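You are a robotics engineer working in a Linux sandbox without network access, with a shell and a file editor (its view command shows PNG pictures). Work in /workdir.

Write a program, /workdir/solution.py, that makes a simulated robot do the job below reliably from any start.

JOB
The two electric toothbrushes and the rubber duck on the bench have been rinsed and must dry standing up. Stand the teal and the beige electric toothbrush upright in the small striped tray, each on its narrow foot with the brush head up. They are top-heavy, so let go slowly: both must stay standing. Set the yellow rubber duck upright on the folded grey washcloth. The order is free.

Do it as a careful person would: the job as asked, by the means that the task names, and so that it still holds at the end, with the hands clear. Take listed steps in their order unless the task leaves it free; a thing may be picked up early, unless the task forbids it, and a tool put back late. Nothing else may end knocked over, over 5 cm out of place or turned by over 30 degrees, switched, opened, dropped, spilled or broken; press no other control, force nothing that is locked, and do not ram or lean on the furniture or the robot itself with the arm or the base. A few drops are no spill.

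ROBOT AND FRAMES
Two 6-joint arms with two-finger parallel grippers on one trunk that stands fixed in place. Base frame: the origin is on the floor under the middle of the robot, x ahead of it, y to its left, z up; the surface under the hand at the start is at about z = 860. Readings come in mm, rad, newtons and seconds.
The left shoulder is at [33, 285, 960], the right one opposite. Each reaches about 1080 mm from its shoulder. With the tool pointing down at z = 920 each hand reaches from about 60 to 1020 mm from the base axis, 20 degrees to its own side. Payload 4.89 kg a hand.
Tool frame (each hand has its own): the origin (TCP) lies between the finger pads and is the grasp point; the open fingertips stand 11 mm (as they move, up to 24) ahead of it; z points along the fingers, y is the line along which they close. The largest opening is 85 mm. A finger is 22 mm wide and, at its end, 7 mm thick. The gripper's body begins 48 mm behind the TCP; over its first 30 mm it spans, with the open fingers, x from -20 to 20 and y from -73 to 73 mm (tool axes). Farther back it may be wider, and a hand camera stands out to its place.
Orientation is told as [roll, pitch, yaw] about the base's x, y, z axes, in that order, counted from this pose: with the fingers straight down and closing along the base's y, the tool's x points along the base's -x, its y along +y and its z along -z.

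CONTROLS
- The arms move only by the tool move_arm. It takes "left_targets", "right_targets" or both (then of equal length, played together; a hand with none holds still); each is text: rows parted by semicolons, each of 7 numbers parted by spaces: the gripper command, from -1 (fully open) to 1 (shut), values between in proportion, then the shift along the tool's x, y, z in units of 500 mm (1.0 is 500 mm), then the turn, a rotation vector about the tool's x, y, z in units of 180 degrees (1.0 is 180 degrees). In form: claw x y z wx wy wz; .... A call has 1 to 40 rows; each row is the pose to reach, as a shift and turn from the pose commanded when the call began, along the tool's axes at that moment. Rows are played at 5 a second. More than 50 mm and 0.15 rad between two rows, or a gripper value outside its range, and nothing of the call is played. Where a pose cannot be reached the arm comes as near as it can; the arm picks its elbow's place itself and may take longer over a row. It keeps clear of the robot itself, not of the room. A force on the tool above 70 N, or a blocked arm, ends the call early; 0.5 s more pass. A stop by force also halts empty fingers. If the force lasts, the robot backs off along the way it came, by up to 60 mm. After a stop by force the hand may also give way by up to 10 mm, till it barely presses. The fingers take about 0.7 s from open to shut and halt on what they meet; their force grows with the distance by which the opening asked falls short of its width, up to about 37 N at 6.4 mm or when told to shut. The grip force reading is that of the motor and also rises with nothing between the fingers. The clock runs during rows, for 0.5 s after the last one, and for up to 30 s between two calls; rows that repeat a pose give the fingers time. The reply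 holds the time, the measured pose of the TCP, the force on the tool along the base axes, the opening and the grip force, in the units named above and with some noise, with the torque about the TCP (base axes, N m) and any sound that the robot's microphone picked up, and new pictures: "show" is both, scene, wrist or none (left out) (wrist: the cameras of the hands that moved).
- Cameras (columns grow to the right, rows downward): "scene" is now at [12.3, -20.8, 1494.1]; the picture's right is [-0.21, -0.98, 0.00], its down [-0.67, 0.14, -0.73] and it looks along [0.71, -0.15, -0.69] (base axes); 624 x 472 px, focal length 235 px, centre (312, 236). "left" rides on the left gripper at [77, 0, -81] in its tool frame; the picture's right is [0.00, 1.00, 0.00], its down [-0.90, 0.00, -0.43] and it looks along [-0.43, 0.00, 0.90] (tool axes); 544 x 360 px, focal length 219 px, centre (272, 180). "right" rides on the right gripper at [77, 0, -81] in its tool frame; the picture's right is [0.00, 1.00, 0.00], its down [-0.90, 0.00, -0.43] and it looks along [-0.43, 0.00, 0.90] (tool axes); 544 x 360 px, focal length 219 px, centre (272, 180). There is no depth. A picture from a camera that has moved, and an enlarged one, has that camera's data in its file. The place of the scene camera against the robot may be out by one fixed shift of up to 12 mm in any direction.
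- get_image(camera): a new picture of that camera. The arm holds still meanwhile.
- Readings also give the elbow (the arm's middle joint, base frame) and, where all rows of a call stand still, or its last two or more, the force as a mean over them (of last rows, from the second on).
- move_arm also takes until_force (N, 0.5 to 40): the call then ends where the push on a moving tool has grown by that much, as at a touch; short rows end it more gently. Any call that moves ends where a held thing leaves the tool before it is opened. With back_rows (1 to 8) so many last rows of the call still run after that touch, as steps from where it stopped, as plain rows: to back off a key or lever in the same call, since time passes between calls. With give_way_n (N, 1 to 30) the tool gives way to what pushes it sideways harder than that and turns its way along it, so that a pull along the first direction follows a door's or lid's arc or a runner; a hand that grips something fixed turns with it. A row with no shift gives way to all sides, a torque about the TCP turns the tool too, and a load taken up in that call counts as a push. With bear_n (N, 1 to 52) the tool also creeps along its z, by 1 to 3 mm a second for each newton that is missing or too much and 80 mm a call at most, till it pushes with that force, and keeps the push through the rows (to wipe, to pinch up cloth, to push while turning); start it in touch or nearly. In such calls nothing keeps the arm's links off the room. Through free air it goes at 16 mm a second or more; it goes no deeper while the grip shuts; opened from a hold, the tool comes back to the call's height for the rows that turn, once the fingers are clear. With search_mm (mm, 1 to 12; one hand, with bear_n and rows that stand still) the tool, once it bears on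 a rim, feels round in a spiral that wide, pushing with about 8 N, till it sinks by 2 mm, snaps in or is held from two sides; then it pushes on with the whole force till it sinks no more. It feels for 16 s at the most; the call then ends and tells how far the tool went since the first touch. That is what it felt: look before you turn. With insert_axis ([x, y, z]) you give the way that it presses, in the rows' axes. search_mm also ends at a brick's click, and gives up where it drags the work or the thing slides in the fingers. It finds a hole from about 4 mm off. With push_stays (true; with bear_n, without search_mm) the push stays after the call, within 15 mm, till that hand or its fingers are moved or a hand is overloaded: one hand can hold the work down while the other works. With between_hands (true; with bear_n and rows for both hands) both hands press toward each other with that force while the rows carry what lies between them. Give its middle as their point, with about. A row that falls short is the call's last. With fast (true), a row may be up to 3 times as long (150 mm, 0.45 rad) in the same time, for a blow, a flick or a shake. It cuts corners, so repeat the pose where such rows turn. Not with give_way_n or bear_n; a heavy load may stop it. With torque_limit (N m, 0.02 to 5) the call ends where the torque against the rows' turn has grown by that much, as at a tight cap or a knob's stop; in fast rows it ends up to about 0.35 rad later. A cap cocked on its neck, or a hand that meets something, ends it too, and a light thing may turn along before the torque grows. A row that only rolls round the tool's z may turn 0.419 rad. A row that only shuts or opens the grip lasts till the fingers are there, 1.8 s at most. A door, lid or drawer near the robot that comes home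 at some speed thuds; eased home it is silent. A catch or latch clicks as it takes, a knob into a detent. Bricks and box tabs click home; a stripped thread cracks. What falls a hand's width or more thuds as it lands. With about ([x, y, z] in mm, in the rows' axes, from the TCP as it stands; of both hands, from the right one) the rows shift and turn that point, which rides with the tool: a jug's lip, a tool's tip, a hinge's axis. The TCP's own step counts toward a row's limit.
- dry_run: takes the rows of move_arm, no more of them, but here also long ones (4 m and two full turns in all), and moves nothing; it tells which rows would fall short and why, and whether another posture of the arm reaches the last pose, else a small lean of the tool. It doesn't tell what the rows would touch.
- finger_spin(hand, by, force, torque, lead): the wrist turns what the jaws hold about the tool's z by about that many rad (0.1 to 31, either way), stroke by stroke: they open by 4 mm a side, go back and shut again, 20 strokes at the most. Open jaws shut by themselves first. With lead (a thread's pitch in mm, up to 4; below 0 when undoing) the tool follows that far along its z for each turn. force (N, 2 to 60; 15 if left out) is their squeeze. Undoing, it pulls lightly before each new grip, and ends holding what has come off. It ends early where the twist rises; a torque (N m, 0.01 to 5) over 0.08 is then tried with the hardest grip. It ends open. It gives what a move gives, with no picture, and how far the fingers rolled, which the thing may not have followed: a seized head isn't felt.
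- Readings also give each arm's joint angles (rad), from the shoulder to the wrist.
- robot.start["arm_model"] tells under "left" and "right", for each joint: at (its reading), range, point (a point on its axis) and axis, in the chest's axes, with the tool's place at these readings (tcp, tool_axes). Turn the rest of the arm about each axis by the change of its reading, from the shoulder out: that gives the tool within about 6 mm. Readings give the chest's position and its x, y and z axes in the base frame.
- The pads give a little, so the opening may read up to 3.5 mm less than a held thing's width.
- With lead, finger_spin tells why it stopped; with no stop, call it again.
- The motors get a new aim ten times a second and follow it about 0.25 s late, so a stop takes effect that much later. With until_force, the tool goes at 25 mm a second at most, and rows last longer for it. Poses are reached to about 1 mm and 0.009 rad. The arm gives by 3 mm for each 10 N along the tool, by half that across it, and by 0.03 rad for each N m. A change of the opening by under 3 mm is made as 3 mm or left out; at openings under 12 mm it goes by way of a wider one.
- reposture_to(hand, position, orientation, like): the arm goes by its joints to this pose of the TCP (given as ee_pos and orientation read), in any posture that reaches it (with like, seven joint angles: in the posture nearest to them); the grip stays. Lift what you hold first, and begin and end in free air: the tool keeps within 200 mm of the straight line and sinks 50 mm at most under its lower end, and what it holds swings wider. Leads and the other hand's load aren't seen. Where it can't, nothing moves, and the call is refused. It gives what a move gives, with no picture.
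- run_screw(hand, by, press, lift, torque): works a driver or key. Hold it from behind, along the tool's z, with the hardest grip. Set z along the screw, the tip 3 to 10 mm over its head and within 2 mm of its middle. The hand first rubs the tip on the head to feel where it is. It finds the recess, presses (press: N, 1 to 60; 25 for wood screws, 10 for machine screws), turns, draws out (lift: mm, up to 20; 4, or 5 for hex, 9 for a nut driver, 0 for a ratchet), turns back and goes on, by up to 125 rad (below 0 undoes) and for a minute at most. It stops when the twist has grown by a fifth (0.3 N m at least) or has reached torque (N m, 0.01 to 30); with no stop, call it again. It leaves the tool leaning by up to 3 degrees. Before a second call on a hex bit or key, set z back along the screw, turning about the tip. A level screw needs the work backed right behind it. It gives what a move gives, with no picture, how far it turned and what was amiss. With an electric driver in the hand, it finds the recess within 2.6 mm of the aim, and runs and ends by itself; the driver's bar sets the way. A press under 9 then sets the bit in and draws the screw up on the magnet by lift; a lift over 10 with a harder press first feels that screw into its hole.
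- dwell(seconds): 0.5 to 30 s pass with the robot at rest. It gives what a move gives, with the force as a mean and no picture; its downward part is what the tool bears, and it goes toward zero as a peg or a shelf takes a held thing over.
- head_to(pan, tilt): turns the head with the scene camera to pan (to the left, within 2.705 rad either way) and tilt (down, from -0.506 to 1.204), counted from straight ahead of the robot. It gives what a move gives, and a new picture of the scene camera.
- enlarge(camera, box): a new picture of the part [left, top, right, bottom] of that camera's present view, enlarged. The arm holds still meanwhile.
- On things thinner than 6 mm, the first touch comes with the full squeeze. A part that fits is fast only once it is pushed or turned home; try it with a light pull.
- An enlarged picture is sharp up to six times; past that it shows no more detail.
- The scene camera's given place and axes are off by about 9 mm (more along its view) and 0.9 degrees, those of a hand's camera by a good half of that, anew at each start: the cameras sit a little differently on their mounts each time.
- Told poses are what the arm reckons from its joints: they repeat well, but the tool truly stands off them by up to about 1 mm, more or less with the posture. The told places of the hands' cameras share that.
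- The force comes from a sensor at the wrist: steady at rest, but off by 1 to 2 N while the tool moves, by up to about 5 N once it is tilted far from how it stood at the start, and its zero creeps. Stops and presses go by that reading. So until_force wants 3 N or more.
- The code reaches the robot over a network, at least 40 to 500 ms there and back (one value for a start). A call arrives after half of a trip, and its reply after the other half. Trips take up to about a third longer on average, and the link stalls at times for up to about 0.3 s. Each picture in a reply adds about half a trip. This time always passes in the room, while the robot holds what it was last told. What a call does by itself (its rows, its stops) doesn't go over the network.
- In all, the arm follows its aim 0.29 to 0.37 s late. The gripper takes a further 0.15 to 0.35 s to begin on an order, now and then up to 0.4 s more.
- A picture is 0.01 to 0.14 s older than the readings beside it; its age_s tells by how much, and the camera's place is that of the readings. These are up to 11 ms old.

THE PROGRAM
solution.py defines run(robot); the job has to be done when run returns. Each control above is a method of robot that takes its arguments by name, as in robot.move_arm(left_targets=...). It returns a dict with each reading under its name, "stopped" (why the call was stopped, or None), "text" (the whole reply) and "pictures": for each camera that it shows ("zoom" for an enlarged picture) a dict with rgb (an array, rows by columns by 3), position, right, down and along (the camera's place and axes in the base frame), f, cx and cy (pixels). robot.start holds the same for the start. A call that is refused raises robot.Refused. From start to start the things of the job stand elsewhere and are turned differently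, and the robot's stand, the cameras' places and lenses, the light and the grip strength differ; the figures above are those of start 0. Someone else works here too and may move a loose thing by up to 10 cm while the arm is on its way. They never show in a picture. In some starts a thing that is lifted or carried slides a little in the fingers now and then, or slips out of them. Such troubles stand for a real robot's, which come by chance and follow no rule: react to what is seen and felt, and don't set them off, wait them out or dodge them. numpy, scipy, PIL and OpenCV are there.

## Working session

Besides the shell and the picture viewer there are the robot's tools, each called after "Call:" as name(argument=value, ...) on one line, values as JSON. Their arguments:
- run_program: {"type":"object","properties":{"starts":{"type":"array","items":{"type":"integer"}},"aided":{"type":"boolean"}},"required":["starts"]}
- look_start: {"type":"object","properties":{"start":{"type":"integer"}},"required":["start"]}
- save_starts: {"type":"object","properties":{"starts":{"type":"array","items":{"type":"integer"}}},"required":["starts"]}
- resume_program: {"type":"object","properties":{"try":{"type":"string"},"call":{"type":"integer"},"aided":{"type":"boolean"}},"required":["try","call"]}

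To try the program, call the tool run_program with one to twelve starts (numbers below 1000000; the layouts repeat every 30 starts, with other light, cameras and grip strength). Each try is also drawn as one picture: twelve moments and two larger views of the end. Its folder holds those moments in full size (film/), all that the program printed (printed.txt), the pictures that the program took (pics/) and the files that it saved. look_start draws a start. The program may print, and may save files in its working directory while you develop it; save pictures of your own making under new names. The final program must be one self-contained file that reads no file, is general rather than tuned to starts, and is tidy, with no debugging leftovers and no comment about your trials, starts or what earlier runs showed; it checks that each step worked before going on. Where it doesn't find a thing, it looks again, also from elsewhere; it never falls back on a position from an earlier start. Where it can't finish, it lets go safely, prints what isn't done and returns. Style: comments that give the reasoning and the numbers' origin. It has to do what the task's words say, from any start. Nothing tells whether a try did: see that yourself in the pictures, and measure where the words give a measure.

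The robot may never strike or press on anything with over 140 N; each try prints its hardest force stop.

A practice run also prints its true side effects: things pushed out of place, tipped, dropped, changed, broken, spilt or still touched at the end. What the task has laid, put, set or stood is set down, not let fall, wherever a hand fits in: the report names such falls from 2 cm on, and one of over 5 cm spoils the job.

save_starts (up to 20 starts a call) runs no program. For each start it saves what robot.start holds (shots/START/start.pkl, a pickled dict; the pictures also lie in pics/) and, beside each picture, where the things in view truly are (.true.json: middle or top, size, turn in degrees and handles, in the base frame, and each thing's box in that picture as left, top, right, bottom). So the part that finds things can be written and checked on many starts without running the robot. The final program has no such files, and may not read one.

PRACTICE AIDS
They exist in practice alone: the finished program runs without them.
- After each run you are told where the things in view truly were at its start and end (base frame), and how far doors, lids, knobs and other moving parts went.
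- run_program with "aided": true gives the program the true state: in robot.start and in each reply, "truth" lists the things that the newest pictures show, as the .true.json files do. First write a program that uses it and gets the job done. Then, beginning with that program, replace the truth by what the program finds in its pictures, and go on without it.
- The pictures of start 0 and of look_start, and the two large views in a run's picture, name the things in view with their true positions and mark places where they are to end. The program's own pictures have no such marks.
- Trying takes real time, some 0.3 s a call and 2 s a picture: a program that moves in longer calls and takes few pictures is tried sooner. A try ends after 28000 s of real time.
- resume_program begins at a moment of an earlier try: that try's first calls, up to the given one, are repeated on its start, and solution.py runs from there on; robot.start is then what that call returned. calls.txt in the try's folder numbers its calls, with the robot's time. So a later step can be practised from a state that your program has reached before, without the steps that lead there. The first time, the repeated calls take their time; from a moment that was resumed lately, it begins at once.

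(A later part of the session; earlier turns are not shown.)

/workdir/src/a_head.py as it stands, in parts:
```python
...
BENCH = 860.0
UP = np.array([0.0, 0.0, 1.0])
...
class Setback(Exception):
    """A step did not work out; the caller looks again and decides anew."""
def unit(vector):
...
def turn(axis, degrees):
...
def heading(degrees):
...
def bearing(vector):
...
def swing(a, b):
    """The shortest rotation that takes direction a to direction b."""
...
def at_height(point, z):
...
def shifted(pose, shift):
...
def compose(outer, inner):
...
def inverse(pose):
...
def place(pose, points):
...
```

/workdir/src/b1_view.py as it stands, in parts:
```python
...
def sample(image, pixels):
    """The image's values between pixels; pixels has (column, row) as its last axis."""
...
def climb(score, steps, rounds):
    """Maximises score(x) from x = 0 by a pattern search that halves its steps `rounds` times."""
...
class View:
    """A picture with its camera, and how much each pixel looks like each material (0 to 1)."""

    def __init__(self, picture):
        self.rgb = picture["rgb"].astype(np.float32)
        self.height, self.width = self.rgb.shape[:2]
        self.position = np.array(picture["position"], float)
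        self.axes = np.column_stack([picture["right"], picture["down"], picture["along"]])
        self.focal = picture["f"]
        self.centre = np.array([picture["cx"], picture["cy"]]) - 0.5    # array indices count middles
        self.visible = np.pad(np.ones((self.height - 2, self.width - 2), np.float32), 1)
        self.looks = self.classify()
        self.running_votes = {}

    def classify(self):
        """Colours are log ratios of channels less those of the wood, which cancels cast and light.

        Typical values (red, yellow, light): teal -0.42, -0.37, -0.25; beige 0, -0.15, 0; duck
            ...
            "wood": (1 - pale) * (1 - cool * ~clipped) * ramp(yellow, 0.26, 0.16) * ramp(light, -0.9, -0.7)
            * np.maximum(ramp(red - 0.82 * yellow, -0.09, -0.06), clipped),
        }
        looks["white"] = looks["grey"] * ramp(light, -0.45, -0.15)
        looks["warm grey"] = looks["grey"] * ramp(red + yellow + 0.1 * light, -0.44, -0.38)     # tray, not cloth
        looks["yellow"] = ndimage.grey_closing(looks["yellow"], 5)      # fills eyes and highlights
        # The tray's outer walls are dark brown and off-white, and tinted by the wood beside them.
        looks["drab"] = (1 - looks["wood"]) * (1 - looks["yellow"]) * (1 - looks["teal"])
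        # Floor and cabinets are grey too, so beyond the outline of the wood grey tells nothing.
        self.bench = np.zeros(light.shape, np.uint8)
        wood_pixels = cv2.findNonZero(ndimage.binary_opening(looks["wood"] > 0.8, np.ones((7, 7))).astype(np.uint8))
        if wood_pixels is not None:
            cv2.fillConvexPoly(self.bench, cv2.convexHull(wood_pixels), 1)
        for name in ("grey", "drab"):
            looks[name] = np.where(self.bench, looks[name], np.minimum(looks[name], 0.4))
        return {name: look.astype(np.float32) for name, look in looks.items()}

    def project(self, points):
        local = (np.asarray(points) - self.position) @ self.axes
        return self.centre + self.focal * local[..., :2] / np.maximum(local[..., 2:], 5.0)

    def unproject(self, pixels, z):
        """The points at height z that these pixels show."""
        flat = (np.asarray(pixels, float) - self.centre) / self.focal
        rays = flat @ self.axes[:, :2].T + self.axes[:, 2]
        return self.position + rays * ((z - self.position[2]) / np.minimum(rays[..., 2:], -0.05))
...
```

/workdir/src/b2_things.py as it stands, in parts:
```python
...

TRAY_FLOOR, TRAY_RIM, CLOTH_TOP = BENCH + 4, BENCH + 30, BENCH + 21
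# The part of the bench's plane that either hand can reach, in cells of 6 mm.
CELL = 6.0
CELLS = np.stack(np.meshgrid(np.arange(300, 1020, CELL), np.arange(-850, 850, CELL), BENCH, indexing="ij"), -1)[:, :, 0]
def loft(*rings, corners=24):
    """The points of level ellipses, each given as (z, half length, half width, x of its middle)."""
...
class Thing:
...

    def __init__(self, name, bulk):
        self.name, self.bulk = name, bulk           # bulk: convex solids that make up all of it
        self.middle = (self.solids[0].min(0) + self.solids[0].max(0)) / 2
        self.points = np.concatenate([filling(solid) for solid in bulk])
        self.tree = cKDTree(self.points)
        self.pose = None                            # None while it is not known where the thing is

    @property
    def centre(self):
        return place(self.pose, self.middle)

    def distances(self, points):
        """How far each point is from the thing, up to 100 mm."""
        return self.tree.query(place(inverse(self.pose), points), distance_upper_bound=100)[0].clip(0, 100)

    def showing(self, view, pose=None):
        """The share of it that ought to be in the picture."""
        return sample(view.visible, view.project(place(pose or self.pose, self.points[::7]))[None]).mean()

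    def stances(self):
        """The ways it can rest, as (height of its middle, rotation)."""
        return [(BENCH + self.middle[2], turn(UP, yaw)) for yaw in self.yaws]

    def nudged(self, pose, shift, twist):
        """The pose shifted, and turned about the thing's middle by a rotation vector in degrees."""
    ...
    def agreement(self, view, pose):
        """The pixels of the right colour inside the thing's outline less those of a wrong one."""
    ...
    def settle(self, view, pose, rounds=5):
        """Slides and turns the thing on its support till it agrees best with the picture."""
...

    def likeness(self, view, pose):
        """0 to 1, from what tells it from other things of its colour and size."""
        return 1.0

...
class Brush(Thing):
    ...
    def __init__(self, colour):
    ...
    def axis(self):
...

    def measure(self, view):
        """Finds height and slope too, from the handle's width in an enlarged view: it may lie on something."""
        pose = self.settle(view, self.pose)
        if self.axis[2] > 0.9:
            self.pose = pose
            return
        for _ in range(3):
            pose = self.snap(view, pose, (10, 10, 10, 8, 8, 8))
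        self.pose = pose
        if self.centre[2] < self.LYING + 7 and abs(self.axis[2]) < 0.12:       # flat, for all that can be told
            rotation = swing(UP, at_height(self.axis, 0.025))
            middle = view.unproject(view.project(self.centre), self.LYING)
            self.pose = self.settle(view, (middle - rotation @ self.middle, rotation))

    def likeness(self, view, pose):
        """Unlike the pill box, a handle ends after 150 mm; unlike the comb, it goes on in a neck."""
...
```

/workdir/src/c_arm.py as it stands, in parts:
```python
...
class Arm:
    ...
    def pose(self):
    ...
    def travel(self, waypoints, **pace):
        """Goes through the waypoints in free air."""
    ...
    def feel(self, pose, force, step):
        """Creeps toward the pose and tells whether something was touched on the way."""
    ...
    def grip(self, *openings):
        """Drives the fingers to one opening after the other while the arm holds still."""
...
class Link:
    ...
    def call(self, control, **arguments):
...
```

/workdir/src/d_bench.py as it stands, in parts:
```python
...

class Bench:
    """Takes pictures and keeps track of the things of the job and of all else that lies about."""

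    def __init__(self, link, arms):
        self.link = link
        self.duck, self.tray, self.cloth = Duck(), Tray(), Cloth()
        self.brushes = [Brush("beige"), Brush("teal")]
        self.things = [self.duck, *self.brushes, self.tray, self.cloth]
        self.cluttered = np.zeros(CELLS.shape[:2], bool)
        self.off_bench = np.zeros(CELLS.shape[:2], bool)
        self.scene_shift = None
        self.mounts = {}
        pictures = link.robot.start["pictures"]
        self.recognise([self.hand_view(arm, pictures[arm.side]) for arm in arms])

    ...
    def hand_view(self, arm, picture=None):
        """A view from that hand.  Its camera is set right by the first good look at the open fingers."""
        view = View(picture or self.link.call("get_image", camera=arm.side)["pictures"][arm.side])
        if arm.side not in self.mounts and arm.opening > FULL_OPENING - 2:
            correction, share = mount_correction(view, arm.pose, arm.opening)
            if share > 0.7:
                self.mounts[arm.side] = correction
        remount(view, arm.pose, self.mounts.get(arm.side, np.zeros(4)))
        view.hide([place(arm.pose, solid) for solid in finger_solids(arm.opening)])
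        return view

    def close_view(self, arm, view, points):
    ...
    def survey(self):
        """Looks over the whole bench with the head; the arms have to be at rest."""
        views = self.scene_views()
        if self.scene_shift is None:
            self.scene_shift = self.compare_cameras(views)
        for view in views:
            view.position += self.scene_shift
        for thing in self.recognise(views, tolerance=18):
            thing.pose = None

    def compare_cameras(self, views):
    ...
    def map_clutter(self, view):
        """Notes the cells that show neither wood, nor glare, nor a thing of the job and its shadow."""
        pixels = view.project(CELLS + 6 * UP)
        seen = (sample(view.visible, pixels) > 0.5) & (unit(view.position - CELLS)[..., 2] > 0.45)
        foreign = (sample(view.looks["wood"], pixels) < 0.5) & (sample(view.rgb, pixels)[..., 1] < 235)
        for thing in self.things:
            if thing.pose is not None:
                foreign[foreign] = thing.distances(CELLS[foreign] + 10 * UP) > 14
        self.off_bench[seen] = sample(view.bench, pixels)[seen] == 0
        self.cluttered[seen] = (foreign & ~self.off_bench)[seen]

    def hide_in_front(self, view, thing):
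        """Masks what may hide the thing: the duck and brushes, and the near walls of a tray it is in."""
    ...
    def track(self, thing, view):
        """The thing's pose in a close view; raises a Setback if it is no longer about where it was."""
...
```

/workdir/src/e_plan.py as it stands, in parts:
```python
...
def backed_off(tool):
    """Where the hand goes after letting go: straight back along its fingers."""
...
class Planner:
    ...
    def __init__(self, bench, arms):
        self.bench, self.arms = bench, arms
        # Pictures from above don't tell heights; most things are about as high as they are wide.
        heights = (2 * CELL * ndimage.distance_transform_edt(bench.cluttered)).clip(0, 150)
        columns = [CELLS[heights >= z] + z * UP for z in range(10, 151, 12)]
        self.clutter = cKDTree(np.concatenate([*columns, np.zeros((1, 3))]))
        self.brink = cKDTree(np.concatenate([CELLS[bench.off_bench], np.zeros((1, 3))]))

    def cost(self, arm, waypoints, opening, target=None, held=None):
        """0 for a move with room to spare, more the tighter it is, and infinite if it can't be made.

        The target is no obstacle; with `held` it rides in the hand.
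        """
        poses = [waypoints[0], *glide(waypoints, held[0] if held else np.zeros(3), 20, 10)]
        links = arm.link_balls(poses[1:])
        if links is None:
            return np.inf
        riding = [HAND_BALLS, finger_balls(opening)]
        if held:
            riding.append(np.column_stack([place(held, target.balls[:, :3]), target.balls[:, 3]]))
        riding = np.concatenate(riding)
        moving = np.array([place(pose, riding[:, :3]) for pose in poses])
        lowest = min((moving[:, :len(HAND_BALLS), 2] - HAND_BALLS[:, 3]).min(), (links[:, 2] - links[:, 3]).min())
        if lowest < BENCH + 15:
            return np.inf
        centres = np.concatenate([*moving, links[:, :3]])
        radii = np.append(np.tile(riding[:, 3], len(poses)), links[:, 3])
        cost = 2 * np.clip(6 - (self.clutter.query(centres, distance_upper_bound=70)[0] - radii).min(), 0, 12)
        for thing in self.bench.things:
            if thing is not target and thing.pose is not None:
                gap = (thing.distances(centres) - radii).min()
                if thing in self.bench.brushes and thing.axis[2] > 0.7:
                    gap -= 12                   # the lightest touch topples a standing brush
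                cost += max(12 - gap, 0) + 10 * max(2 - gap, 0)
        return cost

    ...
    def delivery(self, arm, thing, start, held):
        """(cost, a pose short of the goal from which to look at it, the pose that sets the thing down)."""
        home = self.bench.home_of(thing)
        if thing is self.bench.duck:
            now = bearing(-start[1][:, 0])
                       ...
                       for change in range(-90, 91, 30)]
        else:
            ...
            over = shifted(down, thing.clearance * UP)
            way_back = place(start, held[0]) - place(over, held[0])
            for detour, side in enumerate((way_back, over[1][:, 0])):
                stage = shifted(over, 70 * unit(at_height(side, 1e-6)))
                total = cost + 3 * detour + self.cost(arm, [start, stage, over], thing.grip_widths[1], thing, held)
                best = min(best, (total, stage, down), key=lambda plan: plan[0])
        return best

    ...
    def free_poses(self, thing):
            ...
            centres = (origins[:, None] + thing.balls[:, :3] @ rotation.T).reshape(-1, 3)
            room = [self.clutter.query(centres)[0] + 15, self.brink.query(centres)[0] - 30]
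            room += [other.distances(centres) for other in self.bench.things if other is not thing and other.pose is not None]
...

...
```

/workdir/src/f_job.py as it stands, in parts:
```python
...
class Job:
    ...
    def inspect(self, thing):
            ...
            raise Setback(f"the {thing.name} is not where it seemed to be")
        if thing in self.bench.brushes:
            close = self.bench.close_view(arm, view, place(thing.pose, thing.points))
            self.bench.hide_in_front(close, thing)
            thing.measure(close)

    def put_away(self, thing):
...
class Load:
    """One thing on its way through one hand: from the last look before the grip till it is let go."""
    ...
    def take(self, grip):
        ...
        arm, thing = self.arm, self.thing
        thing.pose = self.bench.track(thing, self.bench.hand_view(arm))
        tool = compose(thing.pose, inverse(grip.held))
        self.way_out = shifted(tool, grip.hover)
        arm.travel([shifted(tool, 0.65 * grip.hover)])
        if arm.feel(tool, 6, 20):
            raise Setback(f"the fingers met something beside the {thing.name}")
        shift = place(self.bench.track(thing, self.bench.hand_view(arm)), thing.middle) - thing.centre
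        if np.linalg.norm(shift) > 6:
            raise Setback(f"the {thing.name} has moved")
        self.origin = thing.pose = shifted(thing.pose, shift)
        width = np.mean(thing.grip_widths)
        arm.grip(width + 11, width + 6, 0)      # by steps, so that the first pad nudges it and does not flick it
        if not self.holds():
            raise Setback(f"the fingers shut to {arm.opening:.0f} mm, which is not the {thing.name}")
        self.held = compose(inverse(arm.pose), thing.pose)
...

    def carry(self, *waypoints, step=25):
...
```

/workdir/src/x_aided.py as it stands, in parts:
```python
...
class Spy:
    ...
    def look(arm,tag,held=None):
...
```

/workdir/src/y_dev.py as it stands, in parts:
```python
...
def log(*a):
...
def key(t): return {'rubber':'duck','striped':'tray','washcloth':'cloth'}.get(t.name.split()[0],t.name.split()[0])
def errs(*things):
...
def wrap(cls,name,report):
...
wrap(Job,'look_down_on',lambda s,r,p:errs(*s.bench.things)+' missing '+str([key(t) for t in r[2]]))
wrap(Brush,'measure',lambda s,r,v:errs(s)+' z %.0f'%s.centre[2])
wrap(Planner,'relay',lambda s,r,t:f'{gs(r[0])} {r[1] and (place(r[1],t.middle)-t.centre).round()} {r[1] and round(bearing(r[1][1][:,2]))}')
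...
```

```bash
cd /workdir; ls; ls runs | tail -20; cat show.py data.py; cat runs/009_start36/log.txt | cut -c1-220
```

```text
__pycache__
base_exp.py
build.py
col.py
col2.py
colours.pkl
data.py
kin.py
mont.py
pics
runs
shots
show.py
solution.py
src
start0
t1.py
t_cal.py
t_cal2.py
t_cal3.py
t_cls.py
t_duck.py
t_find.py
t_hand.py
t_plan.py
t_prof.py
t_search.py
t_snap.py
tab.py
v
005_start0
006_start1
006_start2
006_start6
007_start10
007_start16
007_start21
007_start25
007_start3
007_start6
007_start8
007_start9
008_start0
008_start3
009_start36
009_start37
009_start38
009_start39
009_start42
009_start45
# show.py RUN n1,n2.. [scale] : picture + class map with the belief held when it was taken
from t_find import *
from t_cls import cmap
ims=[]
for spec in sys.argv[2:]:
    run,ns=spec.split(':')
    for e in load('runs/'+run):
        if str(e['n']) in ns.split(','):
            v=view(e); F={k:p for k,p in e['belief'].items() if p is not None}; print(e['n'],e['tag'],e['file'])
            ims+=[v.rgb[:,:,::-1].astype(np.uint8),draw(v,F,cmap(v))]
mont(ims,'v/a.png',4,float(sys.argv[1]))
import pickle,glob,os,re,json,cv2,numpy as np
exec(open('src/a_head.py').read())
def parse(truth,prev):
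    out={}
    hs=[np.array(t['centre']) for t in truth if t['name']=='toothbrush head']
    bs=[t for t in truth if t['name']=='electric toothbrush']
    for i,t in enumerate(bs):
        c=np.array(t['centre'])
        if len(bs)==2: name=('beige','teal')[i]
        elif 'teal' in prev and 'beige' in prev: name=min(('beige','teal'),key=lambda k:np.linalg.norm(prev[k][0]-c))
        else: name='teal' if c[1]>130 else 'beige'
        h=[h for h in hs if abs(np.linalg.norm(h-c)-111.5)<3]
        if h: ax=unit(h[0]-c)
        elif t['tilt']<5: ax=UP
        elif name in prev and np.linalg.norm(prev[name][0]-c)<6: ax=prev[name][1]
        else: ax=heading(t['yaw']-90)*np.sin(np.radians(t['tilt']))+UP*np.cos(np.radians(t['tilt']))
        out[name]=(c,ax,t['tilt'],bool(h))
    for t in truth:
        k={'rubber duck':'duck','folded washcloth':'cloth','striped tray':'tray','trinket tray':'tray'}.get(t['name'])
        if t['name']=='trinket tray': out.setdefault(k,(at_height(t.get('centre') or t['top'],875),t['yaw'],0))
        elif k: out[k]=(np.array(t['centre']),t['yaw'],t['tilt'])
    return out
def load(pattern,tag='.'):
    for d in sorted(glob.glob(pattern)):
        if not os.path.exists(d+'/log.pkl'): continue
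        L=pickle.load(open(d+'/log.pkl','rb'))
        fs=[f for f in sorted(glob.glob(d+'/pics/*.png')) if not os.path.basename(f).startswith('000')]
        assert len(fs)==len(L),(d,len(fs),len(L))
        W={}
        for e,f in zip(L,fs):
            e['T']=parse(e['truth'] or [],W); W.update(e['T']); e['W']=dict(W); e['file']=f; e['run']=d
            if re.search(tag,e['tag']):
                e['cam']['rgb']=cv2.imread(f)[:,:,::-1].copy(); yield e
def starts(cams=('left','right','scene')):
    for d in sorted(glob.glob('shots/*'),key=lambda s:int(s.split('/')[1])):
        S=pickle.load(open(d+'/start.pkl','rb')); W={}
        for c in ('scene','left','right'):
            T=parse(json.load(open(f'{d}/pics/000_{c}.true.json'))['things'],W)
            for k in('teal','beige'):
                if k in T: T[k]=(T[k][0],unit(np.array([1,0,.03])),88,True)
            W.update(T)
            if c in cams: yield dict(cam=S['pictures'][c],T=T,W=dict(W),state=S,src=c,name=c,run=d,tag='start',file=f'{d}/pics/000_{c}.png')
def proj(c,P):
    d=np.asarray(P,float)-c['position']; w=d@c['along']
    return np.stack([c['cx']+c['f']*(d@c['right'])/w,c['cy']+c['f']*(d@c['down'])/w],-1)
def toolpose(e):
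    s=e['state']; h=e['src']
    return np.array(s[h+'_ee_pos']),Rotation.from_euler('xyz',s[h+'_orientation']).as_matrix()@FINGERS_DOWN
_CAL={}
def calib(e):
    k=(e['run'],e['src'])
    if k not in _CAL:
        if e['tag']=='start': c=e['cam']; T=toolpose(e)
        else:
            c=json.load(open(f"{e['run']}/pics/000_{e['src']}.json")); c={a:np.array(b) for a,b in c.items()}; c['rgb']=cv2.imread(f"{e['run']}/pics/000_{e['src']}.png")[:,:,::-1]
            Te=toolpose(e); ax=lambda c:np.column_stack([c['right'],c['down'],c['along']])
            T=compose((c['position'],ax(c)),compose(inverse((e['cam']['position'],ax(e['cam']))),Te))
        _CAL[k]=G['mount_correction'](G['View'](c),T,85.2)[0]
    return _CAL[k]
G={}
def view(e):
    v=G['View'](e['cam'])
    if e['src']!='scene':
        T=toolpose(e); G['remount'](v,T,calib(e)); v.hide([place(T,s) for s in G['finger_solids'](e['state'][e['src']+'_opening'])])
    return v
start duck [-1 -3 -0] 2 | beige NONE | teal [ 5 -1 -0] 1.5 | tray [-2 1 0] 0 | cloth [6 1 0] -1 ['left', 'right']
5 B.survey 2.4s duck [-1 -3 -0] 2 | beige [12 3 -0] 2.0 | teal [ 5 14 -0] 2.0 | tray [-2 1 0] 0 | cloth [ 21 -17  0] -1
7 J.look_down_on 0.1s duck [-2 1 -0] -3 | beige [12 3 -0] 2.0 | teal [ 5 14 -0] 2.0 | tray [-3 -2 0] -1 | cloth [ 3 -0 0] 0 missing []
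14 L.take 0.1s right cost 15 lean 90 open 85.0 opening 68.0
16 J.still_there 0.0s cloth [3 1 0] -1 True
18 J.still_there 0.0s cloth [ 3 -0 0] -0 True
21 L.let_go 0.0s [ 736.4 -437.3  881.3] heading 81
23 J.confirm 0.1s duck [ 0 1 -0] -1
27 B.survey 0.2s duck [ 11 -16 -0] -3 | beige [12 3 -0] 1.5 | teal [ 5 14 -0] 2.0 | tray [-3 -2 0] -1 | cloth [ 19 -16  0] 1
29 J.look_down_on 0.1s duck [-0 -1 -0] 2 | beige [-1 0 -0] 2.0 | teal [ 5 14 -0] 2.0 | tray [-1 -0 0] 1 | cloth [ 19 -16  0] 1 missing []
30 B.measure 0.1s beige [-3 -2 7] 5.8 z 884
30 P.relay 0.8s right cost 16 lean 0 open 60 [-140.  -80.   -7.] 2
37 L.take 0.1s right cost 16 lean 0 open 60 opening 27.2
41 L.measure 0.1s beige [-1 0 0] 0.7 change 5.7
45 L.let_go 0.0s [ 586.6 -164.8  875.6] heading 2
49 B.survey 0.2s duck [ 11 -16 -0] -2 | beige [-0 -0 1] 0.4 | teal [ 5 14 -0] 2.0 | tray [-1 -0 0] 1 | cloth [ 19 -16  0] 1
51 J.look_down_on 0.1s duck [-2 -1 -0] 2 | beige [-2 0 1] 0.4 | teal [ 5 14 -0] 2.0 | tray [-3 -1 0] 1 | cloth [ 19 -16  0] 1 missing []
52 B.measure 0.1s beige [-2 -2 7] 6.8 z 884
# 58 Setback: the beige toothbrush has moved.
62 B.survey 0.2s duck [ 11 -16 -0] -3 | beige [5 0 7] 6.4 | teal [ 5 14 -0] 2.0 | tray [-3 -1 0] 1 | cloth [ 19 -16  0] 1
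64 J.look_down_on 0.1s duck [-2 -1 -0] 2 | beige [-1 -2 7] 6.8 | teal [ 5 14 -0] 2.0 | tray [-3 -1 0] 1 | cloth [ 19 -16  0] 1 missing []
65 B.measure 0.1s beige [-2 -2 7] 6.4 z 884
# 71 Setback: the beige toothbrush has moved.
75 B.survey 0.2s duck [ 11 -16 -0] -3 | beige [5 0 7] 6.2 | teal [ 5 14 -0] 2.0 | tray [-3 -1 0] 1 | cloth [ 19 -16  0] 1
77 J.look_down_on 0.1s duck [-1 -1 -0] 4 | beige [-1 -1 7] 6.4 | teal [ 5 14 -0] 2.0 | tray [-3 -0 0] 0 | cloth [ 19 -16  0] 1 missing []
78 B.measure 0.1s beige [-2 -2 7] 6.3 z 884
# 84 Setback: the beige toothbrush has moved.
88 B.survey 0.2s duck [ 11 -16 -0] -3 | beige [5 1 7] 6.0 | teal [ 5 14 -0] 2.0 | tray [-3 -0 0] 0 | cloth [ 19 -16  0] 1
90 J.look_down_on 0.1s duck [ 11 -16 -0] -3 | beige [5 1 7] 6.0 | teal [ 1 -1 -0] 1.7 | tray [-3 -0 0] 0 | cloth [ 19 -16  0] 1 missing []
91 B.measure 0.1s teal [-0 -1 -0] 0.5 z 876
98 L.take 0.1s left cost 25 lean 30 open 60 opening 27.2
100 J.still_there 0.0s tray [-1 -1 0] 0 True
102 J.still_there 0.1s tray [-3 -1 0] -1 True
103 L.measure 0.1s teal [-1 0 -1] 1.1 change 1.3
107 L.measure 0.1s teal [-0 0 -1] 1.2 change 0.0
   # 108 STOP stopped in row 11 (left hand): the force on the tool changed by as much as was asked; the 
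110 L.let_go 0.0s [590.8 -10.4 863.3] heading -40
112 J.confirm 0.0s teal [-0 -1 -1] 0.7
116 B.survey 0.2s duck [ 11 -16 -0] -3 | beige [5 1 7] 6.0 | teal [-0 -1 -1] 0.2 | tray [-3 -1 0] -1 | cloth [ 19 -16  0] 1
118 J.look_down_on 0.1s duck [-1 -1 -0] 1 | beige [-2 -2 7] 6.3 | teal [-0 -1 -1] 0.7 | tray [-4 -1 0] 1 | cloth [ 19 -16  0] 1 missing []
119 B.measure 0.1s beige [-2 -2 8] 6.9 z 885
# 125 Setback: the beige toothbrush has moved.
129 B.survey 0.2s duck [ 12 -16 -0] -1 | beige [6 1 8] 6.6 | teal [-0 -1 -1] 0.2 | tray [-4 -1 0] 1 | cloth [ 19 -16  0] 1
131 J.look_down_on 0.1s duck [-1 -1 -0] 2 | beige [-1 -2 8] 6.9 | teal [-3 2 -1] 0.7 | tray [-3 -1 0] 1 | cloth [ 19 -16  0] 1 missing []
132 B.measure 0.1s beige [-2 -2 8] 6.4 z 885
# 138 Setback: the beige toothbrush has moved.
142 B.survey 0.2s duck [ 11 -16 -0] -3 | beige [6 1 8] 6.1 | teal [-3 2 -1] 0.2 | tray [-3 -1 0] 1 | cloth [ 19 -16  0] 1
144 J.look_down_on 0.1s duck [-1 -1 -0] 1 | beige [-1 -2 8] 6.4 | teal [-3 2 -1] 0.7 | tray [-4 -2 0] 1 | cloth [ 19 -16  0] 1 missing []
145 B.measure 0.1s beige [-2 -2 7] 6.4 z 884
# 151 Setback: the beige toothbrush has moved.
155 B.survey 0.2s duck [ 11 -16 -0] -2 | beige [5 0 7] 6.1 | teal [-3 2 -1] 0.2 | tray [-4 -2 0] 1 | cloth [ 19 -16  0] 1
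# 155 Not done: the beige toothbrush does not stand on the striped tray.
END t 221.3 {'beige': (array([ 662., -162.,  877.]), 88), 'teal': (array([591.,  -9., 939.]), 0), 'tray': (array([613., -43., 875.]), 0), 'duck': (array([ 736., -438.,  919.]), 0), 'cloth': (array([ 733., -437.,  870.]),
```

```bash
cd /workdir && cat t_snap.py; cat t_find.py; cat t_plan.py
```

```text
from t_find import *
rng=np.random.default_rng(0); R={}
def add(k,*v): R.setdefault(k,[]).append(v)
for e in load(sys.argv[1],'teal|beige'):
    if e['src']=='scene': continue
    k,tag=e['tag'].split('_')
    if tag in('overzoom','over','touch','stage','lift','hover','low','back') and k in e['T'] and (e['T'][k][3] or tag in('hover','low','back')) :
        v=view(e); th=TH[k]; T=tpose(k,e['T'][k]); tool=toolpose(e)
        p=th.nudged(T,tool[1]@(rng.normal(size=3)*[2,.5,2]),tool[1]@(rng.normal(size=3)*[1,3,1]))
        p=th.snap(v,p,np.array([4,4,4,4,4,4.]))
        d=place(p,th.middle)-place(T,th.middle); y=tool[1][:,1]; ax=T[1][:,2]; n=np.cross(y,ax)
        add(tag,d@ax,d@y,d@n,np.degrees(p[1][:,2]@y),np.degrees(p[1][:,2]@n),th.grade(v,p))
    if tag in('stage','over','overzoom','hover') and 'tray' in e['T']:
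        v=view(e); th=TH['tray']
        for j in ('teal','beige','duck'): v.hide([place(tpose(j,e['W'][j]),s) for s in TH[j].bulk],4)
        if inview(v,'tray',e['T']['tray'])<.4: continue
        T=tpose('tray',e['T']['tray']); p=th.settle(v,th.nudged(T,at_height(rng.normal(size=2)*8,0),UP*rng.normal()*6))
        for th.edge_material in('grey','drab'):
            q=th.snap(v,p,np.array([10,10,0,0,0,10.])); d,a=err('tray',q,e['T']['tray']); h=unit(at_height(toolpose(e)[1][:,2],0)+[1e-3,0,0]); add('tray_'+tag+th.edge_material,d@h,d@np.cross(UP,h),a,th.grade(v,q))
for k,r in sorted(R.items()):
    r=np.array(r); print(k,len(r),'mean',r.mean(0),'sd',r.std(0),'max',np.abs(r).max(0),'ming %.2f'%r[:,-1].min())
from data import *
from mont import mont
import sys,time
exec(open('src/b1_view.py').read()); exec(open('src/b2_things.py').read()); G.update(globals())
np.set_printoptions(precision=1,suppress=True,linewidth=200)
TH=dict(duck=Duck(),teal=Brush('teal'),beige=Brush('beige'),tray=Tray(),cloth=Cloth())
def tpose(k,t):
    if k in('teal','beige'): return t[0]-75*t[1],swing(UP,t[1])
    return t[0]-dict(duck=37.5,tray=15,cloth=10.5)[k]*UP,turn(UP,t[1])
def err(k,p,t):
    T=tpose(k,t); d=place(p,TH[k].middle)-place(T,TH[k].middle)
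    if k in('teal','beige'): return d,angle_between(p[1][:,2],T[1][:,2])
    m=dict(duck=360,tray=180,cloth=90)[k]; return d,(bearing(p[1][:,0])-t[1]+m/2)%m-m/2
def draw(v,found,im=None):
    im=v.rgb[:,:,::-1].astype(np.uint8).copy() if im is None else im
    for k,p in found.items():
        for s in list(TH[k].solids)+([TH[k].mark[1]] if TH[k].mark else []): cv2.polylines(im,[np.round(v.outline(place(p,s))*8).astype(np.int32)],True,(255,0,0),1,cv2.LINE_AA,3)
    return im
def inview(v,k,t): return sample(v.visible,v.project(place(tpose(k,t),TH[k].points[::9]))[None]).mean()
if __name__=='__main__':
    R={}; t0=time.time(); n=0
    for e in load(sys.argv[1],sys.argv[2]):
        if e['src']!='scene': continue
        v=view(e); n+=1; iv={k:inview(v,k,e['T'][k]) if k in e['T'] else 0 for k in TH}
        for k,th in TH.items():
            g,p=th.search(v)
            d,a=err(k,p,e['T'][k]) if p and k in e['T'] else (np.ones(3)*99,99)
            ok=np.linalg.norm(d)<50
            R.setdefault(k,[]).append((iv[k],ok,g,abs(a),(th.likeness(v,p),th.last)[1] if k=='tray' and p else 0))
            if iv[k]>.95 and (not ok or abs(a)>20): print(e['file'],k,round(g,2),d,round(a))
            if ok and g>.3: v.hide([place(p,s) for s in th.bulk])
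    print((time.time()-t0)/n)
    np.set_printoptions(precision=2)
    for k,r in R.items():
        r=np.array(r); good=r[(r[:,0]>.95)&(r[:,1]>0)]; bad=r[r[:,1]==0]
        print(k,len(good),'grades',np.sort(good[:,2])[:5],'ang',np.sort(good[:,3])[-5:],'false',np.sort(bad[:,2])[-5:])
        if k=='tray': print(np.sort(good[:,4])[:8],np.sort(bad[:,4])[-8:])
import pickle,sys,time,json
exec(open('solution.py').read())
import data
np.set_printoptions(precision=0,suppress=True)
class R: Refused=KeyError
for n in map(int,sys.argv[1:] or range(30)):
    r=R(); r.start=pickle.load(open(f'shots/{n}/start.pkl','rb')); t0=time.time(); job=Job(r); B=job.bench; W={}
    for c in('scene','left','right'): W.update(data.parse(json.load(open(f'shots/{n}/pics/000_{c}.true.json'))['things'],W))
    out=[]
    for k,t in zip(('duck','beige','teal','tray','cloth'),B.things):
        if k not in W: out.append('?'); continue
        P=(W[k][0]-75*unit(np.array([1,0,.03])),swing(UP,[1,0,.03])) if k in('teal','beige') else (at_height(W[k][0],860),turn(UP,W[k][1]))
        out.append('-' if t.pose is None else '%.0f'%np.linalg.norm(t.pose[0]-P[0])); t.pose=P
    if any(t.pose is None for t in B.things): print(n,out); continue
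    B.cluttered[:]=False
    for a in job.arms:
        v=B.hand_view(a,r.start['pictures'][a.side]); v.hide([place(t.pose,s) for t in B.things for s in t.bulk]); B.map_clutter(v)
    s=''
    for t in B.things[:3]:
        p=job.planner; c,g=p.direct(t,t.pose)
        if g is None:
            g,pose=p.relay(t)
            if g is None: s+=' FAIL'; continue
            s+=f' relay {g.arm.side[0]}{g.cost:.0f} {(place(pose,t.middle)-t.centre)[:2]} {bearing(pose[1][:,2]):.0f}'; t.pose=pose; c,g=p.direct(t,t.pose)
        d=p.delivery(g.arm,t,shifted(compose(t.pose,inverse(g.held)),LIFT*UP),g.held); t.pose=compose(d[2],g.held)
        s+=f' | {g.arm.side[0]} {g.cost:.0f}+{d[0]:.0f} L{np.degrees(np.arcsin(-g.held[1][2,2].clip(-1,1))):.0f} o{g.opening:.0f} h{bearing(d[2][1][:,1])-90:.0f}'
    print(n,','.join(out),s,'%.0fs'%(time.time()-t0))
```

```bash
cd /workdir && python3 - <<'EOF'
import re
def sub(path, old, new):
    s=open(path).read(); assert s.count(old)==1,(path,old[:50],s.count(old)); open(path,'w').write(s.replace(old,new))
p='src/b1_view.py'
sub(p,'def __init__(self, picture):','def __init__(self, picture, bench_points=np.zeros((0, 3))):')
sub(p,'''        self.looks = self.classify()
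        self.running_votes = {}
''','''        self.looks = self.classify()
        self.bench = self.bench_mask(bench_points)
        for name in ("grey", "drab"):       # floor and cabinets are grey too
            self.looks[name] = np.where(self.bench, self.looks[name], np.minimum(self.looks[name], 0.4))
        self.running_votes = {}
''')
sub(p,'''        # Floor and cabinets are grey too, so beyond the outline of the wood grey tells nothing.
        self.bench = np.zeros(light.shape, np.uint8)
        wood_pixels = cv2.findNonZero(ndimage.binary_opening(looks["wood"] > 0.8, np.ones((7, 7))).astype(np.uint8))
        if wood_pixels is not None:
            cv2.fillConvexPoly(self.bench, cv2.convexHull(wood_pixels), 1)
        for name in ("grey", "drab"):
            looks[name] = np.where(self.bench, looks[name], np.minimum(looks[name], 0.4))
        return {name: look.astype(np.float32) for name, look in looks.items()}
''','''        return {name: look.astype(np.float32) for name, look in looks.items()}

    def bench_mask(self, bench_points):
        """1 within the outline of all the wood and of the points that are known to lie on the bench."""
        wood = ndimage.binary_opening(self.looks["wood"] > 0.8, np.ones((7, 7)))
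        ahead = bench_points[(bench_points - self.position) @ self.axes[:, 2] > 20]
        pixels = np.concatenate([np.argwhere(wood)[:, ::-1], self.project(ahead)]).astype(np.int32, order="C")
        mask = np.zeros(wood.shape, np.uint8)
        return cv2.fillConvexPoly(mask, cv2.convexHull(pixels), 1) if len(pixels) else mask
''')
p='src/b2_things.py'
s=open(p).read()
a=s.index('    def measure(self, view):'); b=s.index('    def likeness(self, view, pose):\n        """Unlike')
s=s[:a]+'''    def lay_flat(self, view):
        """Slides it along the line of sight onto the bare bench."""
        rotation = swing(UP, at_height(unit(self.axis[:2]), 0.025))
        middle = view.unproject(view.project(self.centre), self.LYING)
        self.pose = self.settle(view, (middle - rotation @ self.middle, rotation))

    def triangulate(self, views):
        """Finds its height and slope too, from views to either side of it."""
        sight = unit(views[0].position - self.centre)
        across = unit(np.cross(self.axis, UP))

        def guess(x):
            return self.nudged(self.pose, x[0] * sight + x[1] * across + x[2] * self.axis, x[3] * across + x[4] * UP)
        self.pose = guess(climb(lambda x: sum(self.agreement(view, guess(x)) / view.focal ** 2 for view in views),
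                                (16, 3, 3, 10, 3), 6)[0])

'''+s[b:]
s=s.replace('TRAY_FLOOR, TRAY_RIM, CLOTH_TOP = BENCH + 4, BENCH + 30, BENCH + 21','TRAY_FLOOR, CLOTH_TOP = BENCH + 4, BENCH + 21')
open(p,'w').write(s)
p='src/d_bench.py'
sub(p,'self.off_bench = np.zeros(CELLS.shape[:2], bool)','self.on_bench = np.zeros(CELLS.shape[:2], bool)')
sub(p,'''        view = View(picture or self.link.call("get_image", camera=arm.side)["pictures"][arm.side])
''','''        picture = picture or self.link.call("get_image", camera=arm.side)["pictures"][arm.side]
        view = View(picture, CELLS[self.on_bench])
''')
sub(p,'''            view.position += self.scene_shift
''','''            view.position += self.scene_shift
        on_bench = np.any([sample(view.bench * view.visible, view.project(CELLS)) > 0.5 for view in views], 0)
        self.on_bench = ndimage.binary_erosion(on_bench, iterations=int(SCENE_ERROR / CELL), border_value=1)
''')
sub(p,'tolerance=18','tolerance=SCENE_ERROR')
sub(p,'''class Bench:
''','''SCENE_ERROR = 18.0      # what is left of the head camera's error once it is matched with the hands'


class Bench:
''')
sub(p,'''        self.off_bench[seen] = sample(view.bench, pixels)[seen] == 0
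        self.cluttered[seen] = (foreign & ~self.off_bench)[seen]
''','''        self.cluttered[seen] = (foreign & (sample(view.bench, pixels) > 0))[seen]

    def lies_free(self, thing):
        """Whether nothing is so near that the thing might rest on it."""
        points = place(thing.pose, thing.points)
        others = [other for other in self.things if other is not thing and other.pose is not None]
        return (all(other.distances(points).min() > 8 for other in others)
                and np.sum(thing.distances(CELLS[self.cluttered] + 10 * UP) < 22) < 4)
''')
p='src/e_plan.py'
sub(p,'CELLS[bench.off_bench]','CELLS[~bench.on_bench]')
sub(p,'self.brink.query(centres)[0] - 30]','self.brink.query(centres)[0] - 12]')
sub(p,'''            way_back = place(start, held[0]) - place(over, held[0])
            for detour, side in enumerate((way_back, over[1][:, 0])):
                stage = shifted(over, 70 * unit(at_height(side, 1e-6)))
                total = cost + 3 * detour + self.cost(arm, [start, stage, over], thing.grip_widths[1], thing, held)
                best = min(best, (total, stage, down), key=lambda plan: plan[0])
''','''            # Only from the side on which the camera sits is the goal in its picture.
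            stages = [shifted(over, 70 * heading(bearing(over[1][:, 0]) + angle)) for angle in (-70, 0, 70)]
            stages.sort(key=lambda stage: np.linalg.norm(place(stage, held[0]) - place(start, held[0])))
            for detour, stage in enumerate(stages):
                total = cost + 2 * detour + self.cost(arm, [start, stage, over], thing.grip_widths[1], thing, held)
                best = min(best, (total, stage, down), key=lambda plan: plan[0])
''')
p='src/f_job.py'
sub(p,'''        if thing in self.bench.brushes:
            close = self.bench.close_view(arm, view, place(thing.pose, thing.points))
            self.bench.hide_in_front(close, thing)
            thing.measure(close)
''','''        if thing in self.bench.brushes and not thing.standing:
            self.gauge(arm, view, thing)

    def gauge(self, arm, view, brush):
        """Finds exactly how the brush lies.  If it may rest on something, that takes a second point of view."""
        def close_up(view):
            return self.bench.close_view(arm, view, place(brush.pose, loft((-25, 30, 30, 0), (222, 30, 30, 0))))

        first = close_up(view)
        brush.lay_flat(first)
        if self.bench.lies_free(brush):
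            return
        # 140 mm across the brush and 330 mm over it, each mm in the picture is 2.4 mm of height.
        asides = [shifted(arm.aim, 140 * heading(bearing(brush.axis) + angle)) for angle in (90, -90, 50, -50, 130, -130)]
        planner = self.planner
        arm.travel([min(asides, key=lambda aside: planner.cost(arm, [arm.aim, aside], arm.asked_opening))])
        brush.triangulate([first, close_up(self.bench.hand_view(arm))])
        if brush.centre[2] < brush.LYING + 4:
            brush.lay_flat(first)
''')
s=open(p).read()
a=s.index('        thing.pose = self.bench.track(thing, self.bench.hand_view(arm))'); b=s.index('        width = np.mean')
s=s[:a]+'''        tool = compose(thing.pose, inverse(grip.held))
        for _ in range(4):
            self.origin = thing.pose = self.bench.track(thing, self.bench.hand_view(arm))
            aimed, tool = tool, compose(thing.pose, inverse(grip.held))
            if np.linalg.norm(tool[0] - arm.aim[0]) < 5:
                break
            self.way_out = shifted(tool, grip.hover)
            arm.travel([shifted(aimed, 0.65 * grip.hover), shifted(tool, 0.65 * grip.hover)])
            if arm.feel(tool, 6, 20):
                raise Setback(f"the fingers met something beside the {thing.name}")
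        else:
            raise Setback(f"the {thing.name} does not stay in one place")
'''+s[b:]
open(p,'w').write(s)
sub('src/b2_things.py','''    def stances(self):
        lying =''','''    @property
    def standing(self):
        return self.axis[2] > 0.7

    def stances(self):
        lying =''')
sub('src/e_plan.py','thing in self.bench.brushes and thing.axis[2] > 0.7','thing in self.bench.brushes and thing.standing')
sub('src/y_dev.py',"wrap(Brush,'measure',lambda s,r,v:errs(s)+' z %.0f'%s.centre[2])","wrap(Brush,'triangulate',lambda s,r,v:errs(s)+' z %.0f'%s.centre[2])\nwrap(Job,'gauge',lambda s,r,a,v,b:errs(b)+' z %.0f'%b.centre[2])")
EOF
cat > src/z_lean.py <<'EOF'
def prelude(job,spy):
    import random
    rnd=random.Random(int(spy.start['left_ee_pos'][0]*10))
    leans=[rnd.choice((-1,1))*x for x in rnd.sample((4,5.5,7,8.5,10,12),2)]
    old=Load.let_go
    def let_go(self,way):
        if self.thing in job.bench.brushes and self.thing.standing and leans:
            a=leans.pop(); arm=self.arm; foot=place(arm.aim,self.held[0])
            R=turn(arm.aim[1][:,1],a)@arm.aim[1]
            self.carry(shifted(arm.aim,8*UP)); self.carry((foot+8*UP-R@self.held[0],R)); arm.feel(shifted(arm.aim,-18*UP),3.5,1.2)
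            self.bench.hand_view(arm); t=spy.W[key(self.thing)][2]
            old(self,backed_off(arm.aim)); spy.dwell(seconds=1); spy.get_image(camera='scene')
            log('LEAN',a,'true',t,'->',spy.W[key(self.thing)][2]); self.thing.pose=(self.thing.pose[0],np.eye(3))
        else: old(self,way)
    Load.let_go=let_go
EOF
python3 build.py y_dev z_lean
```

```text
(no output)
```

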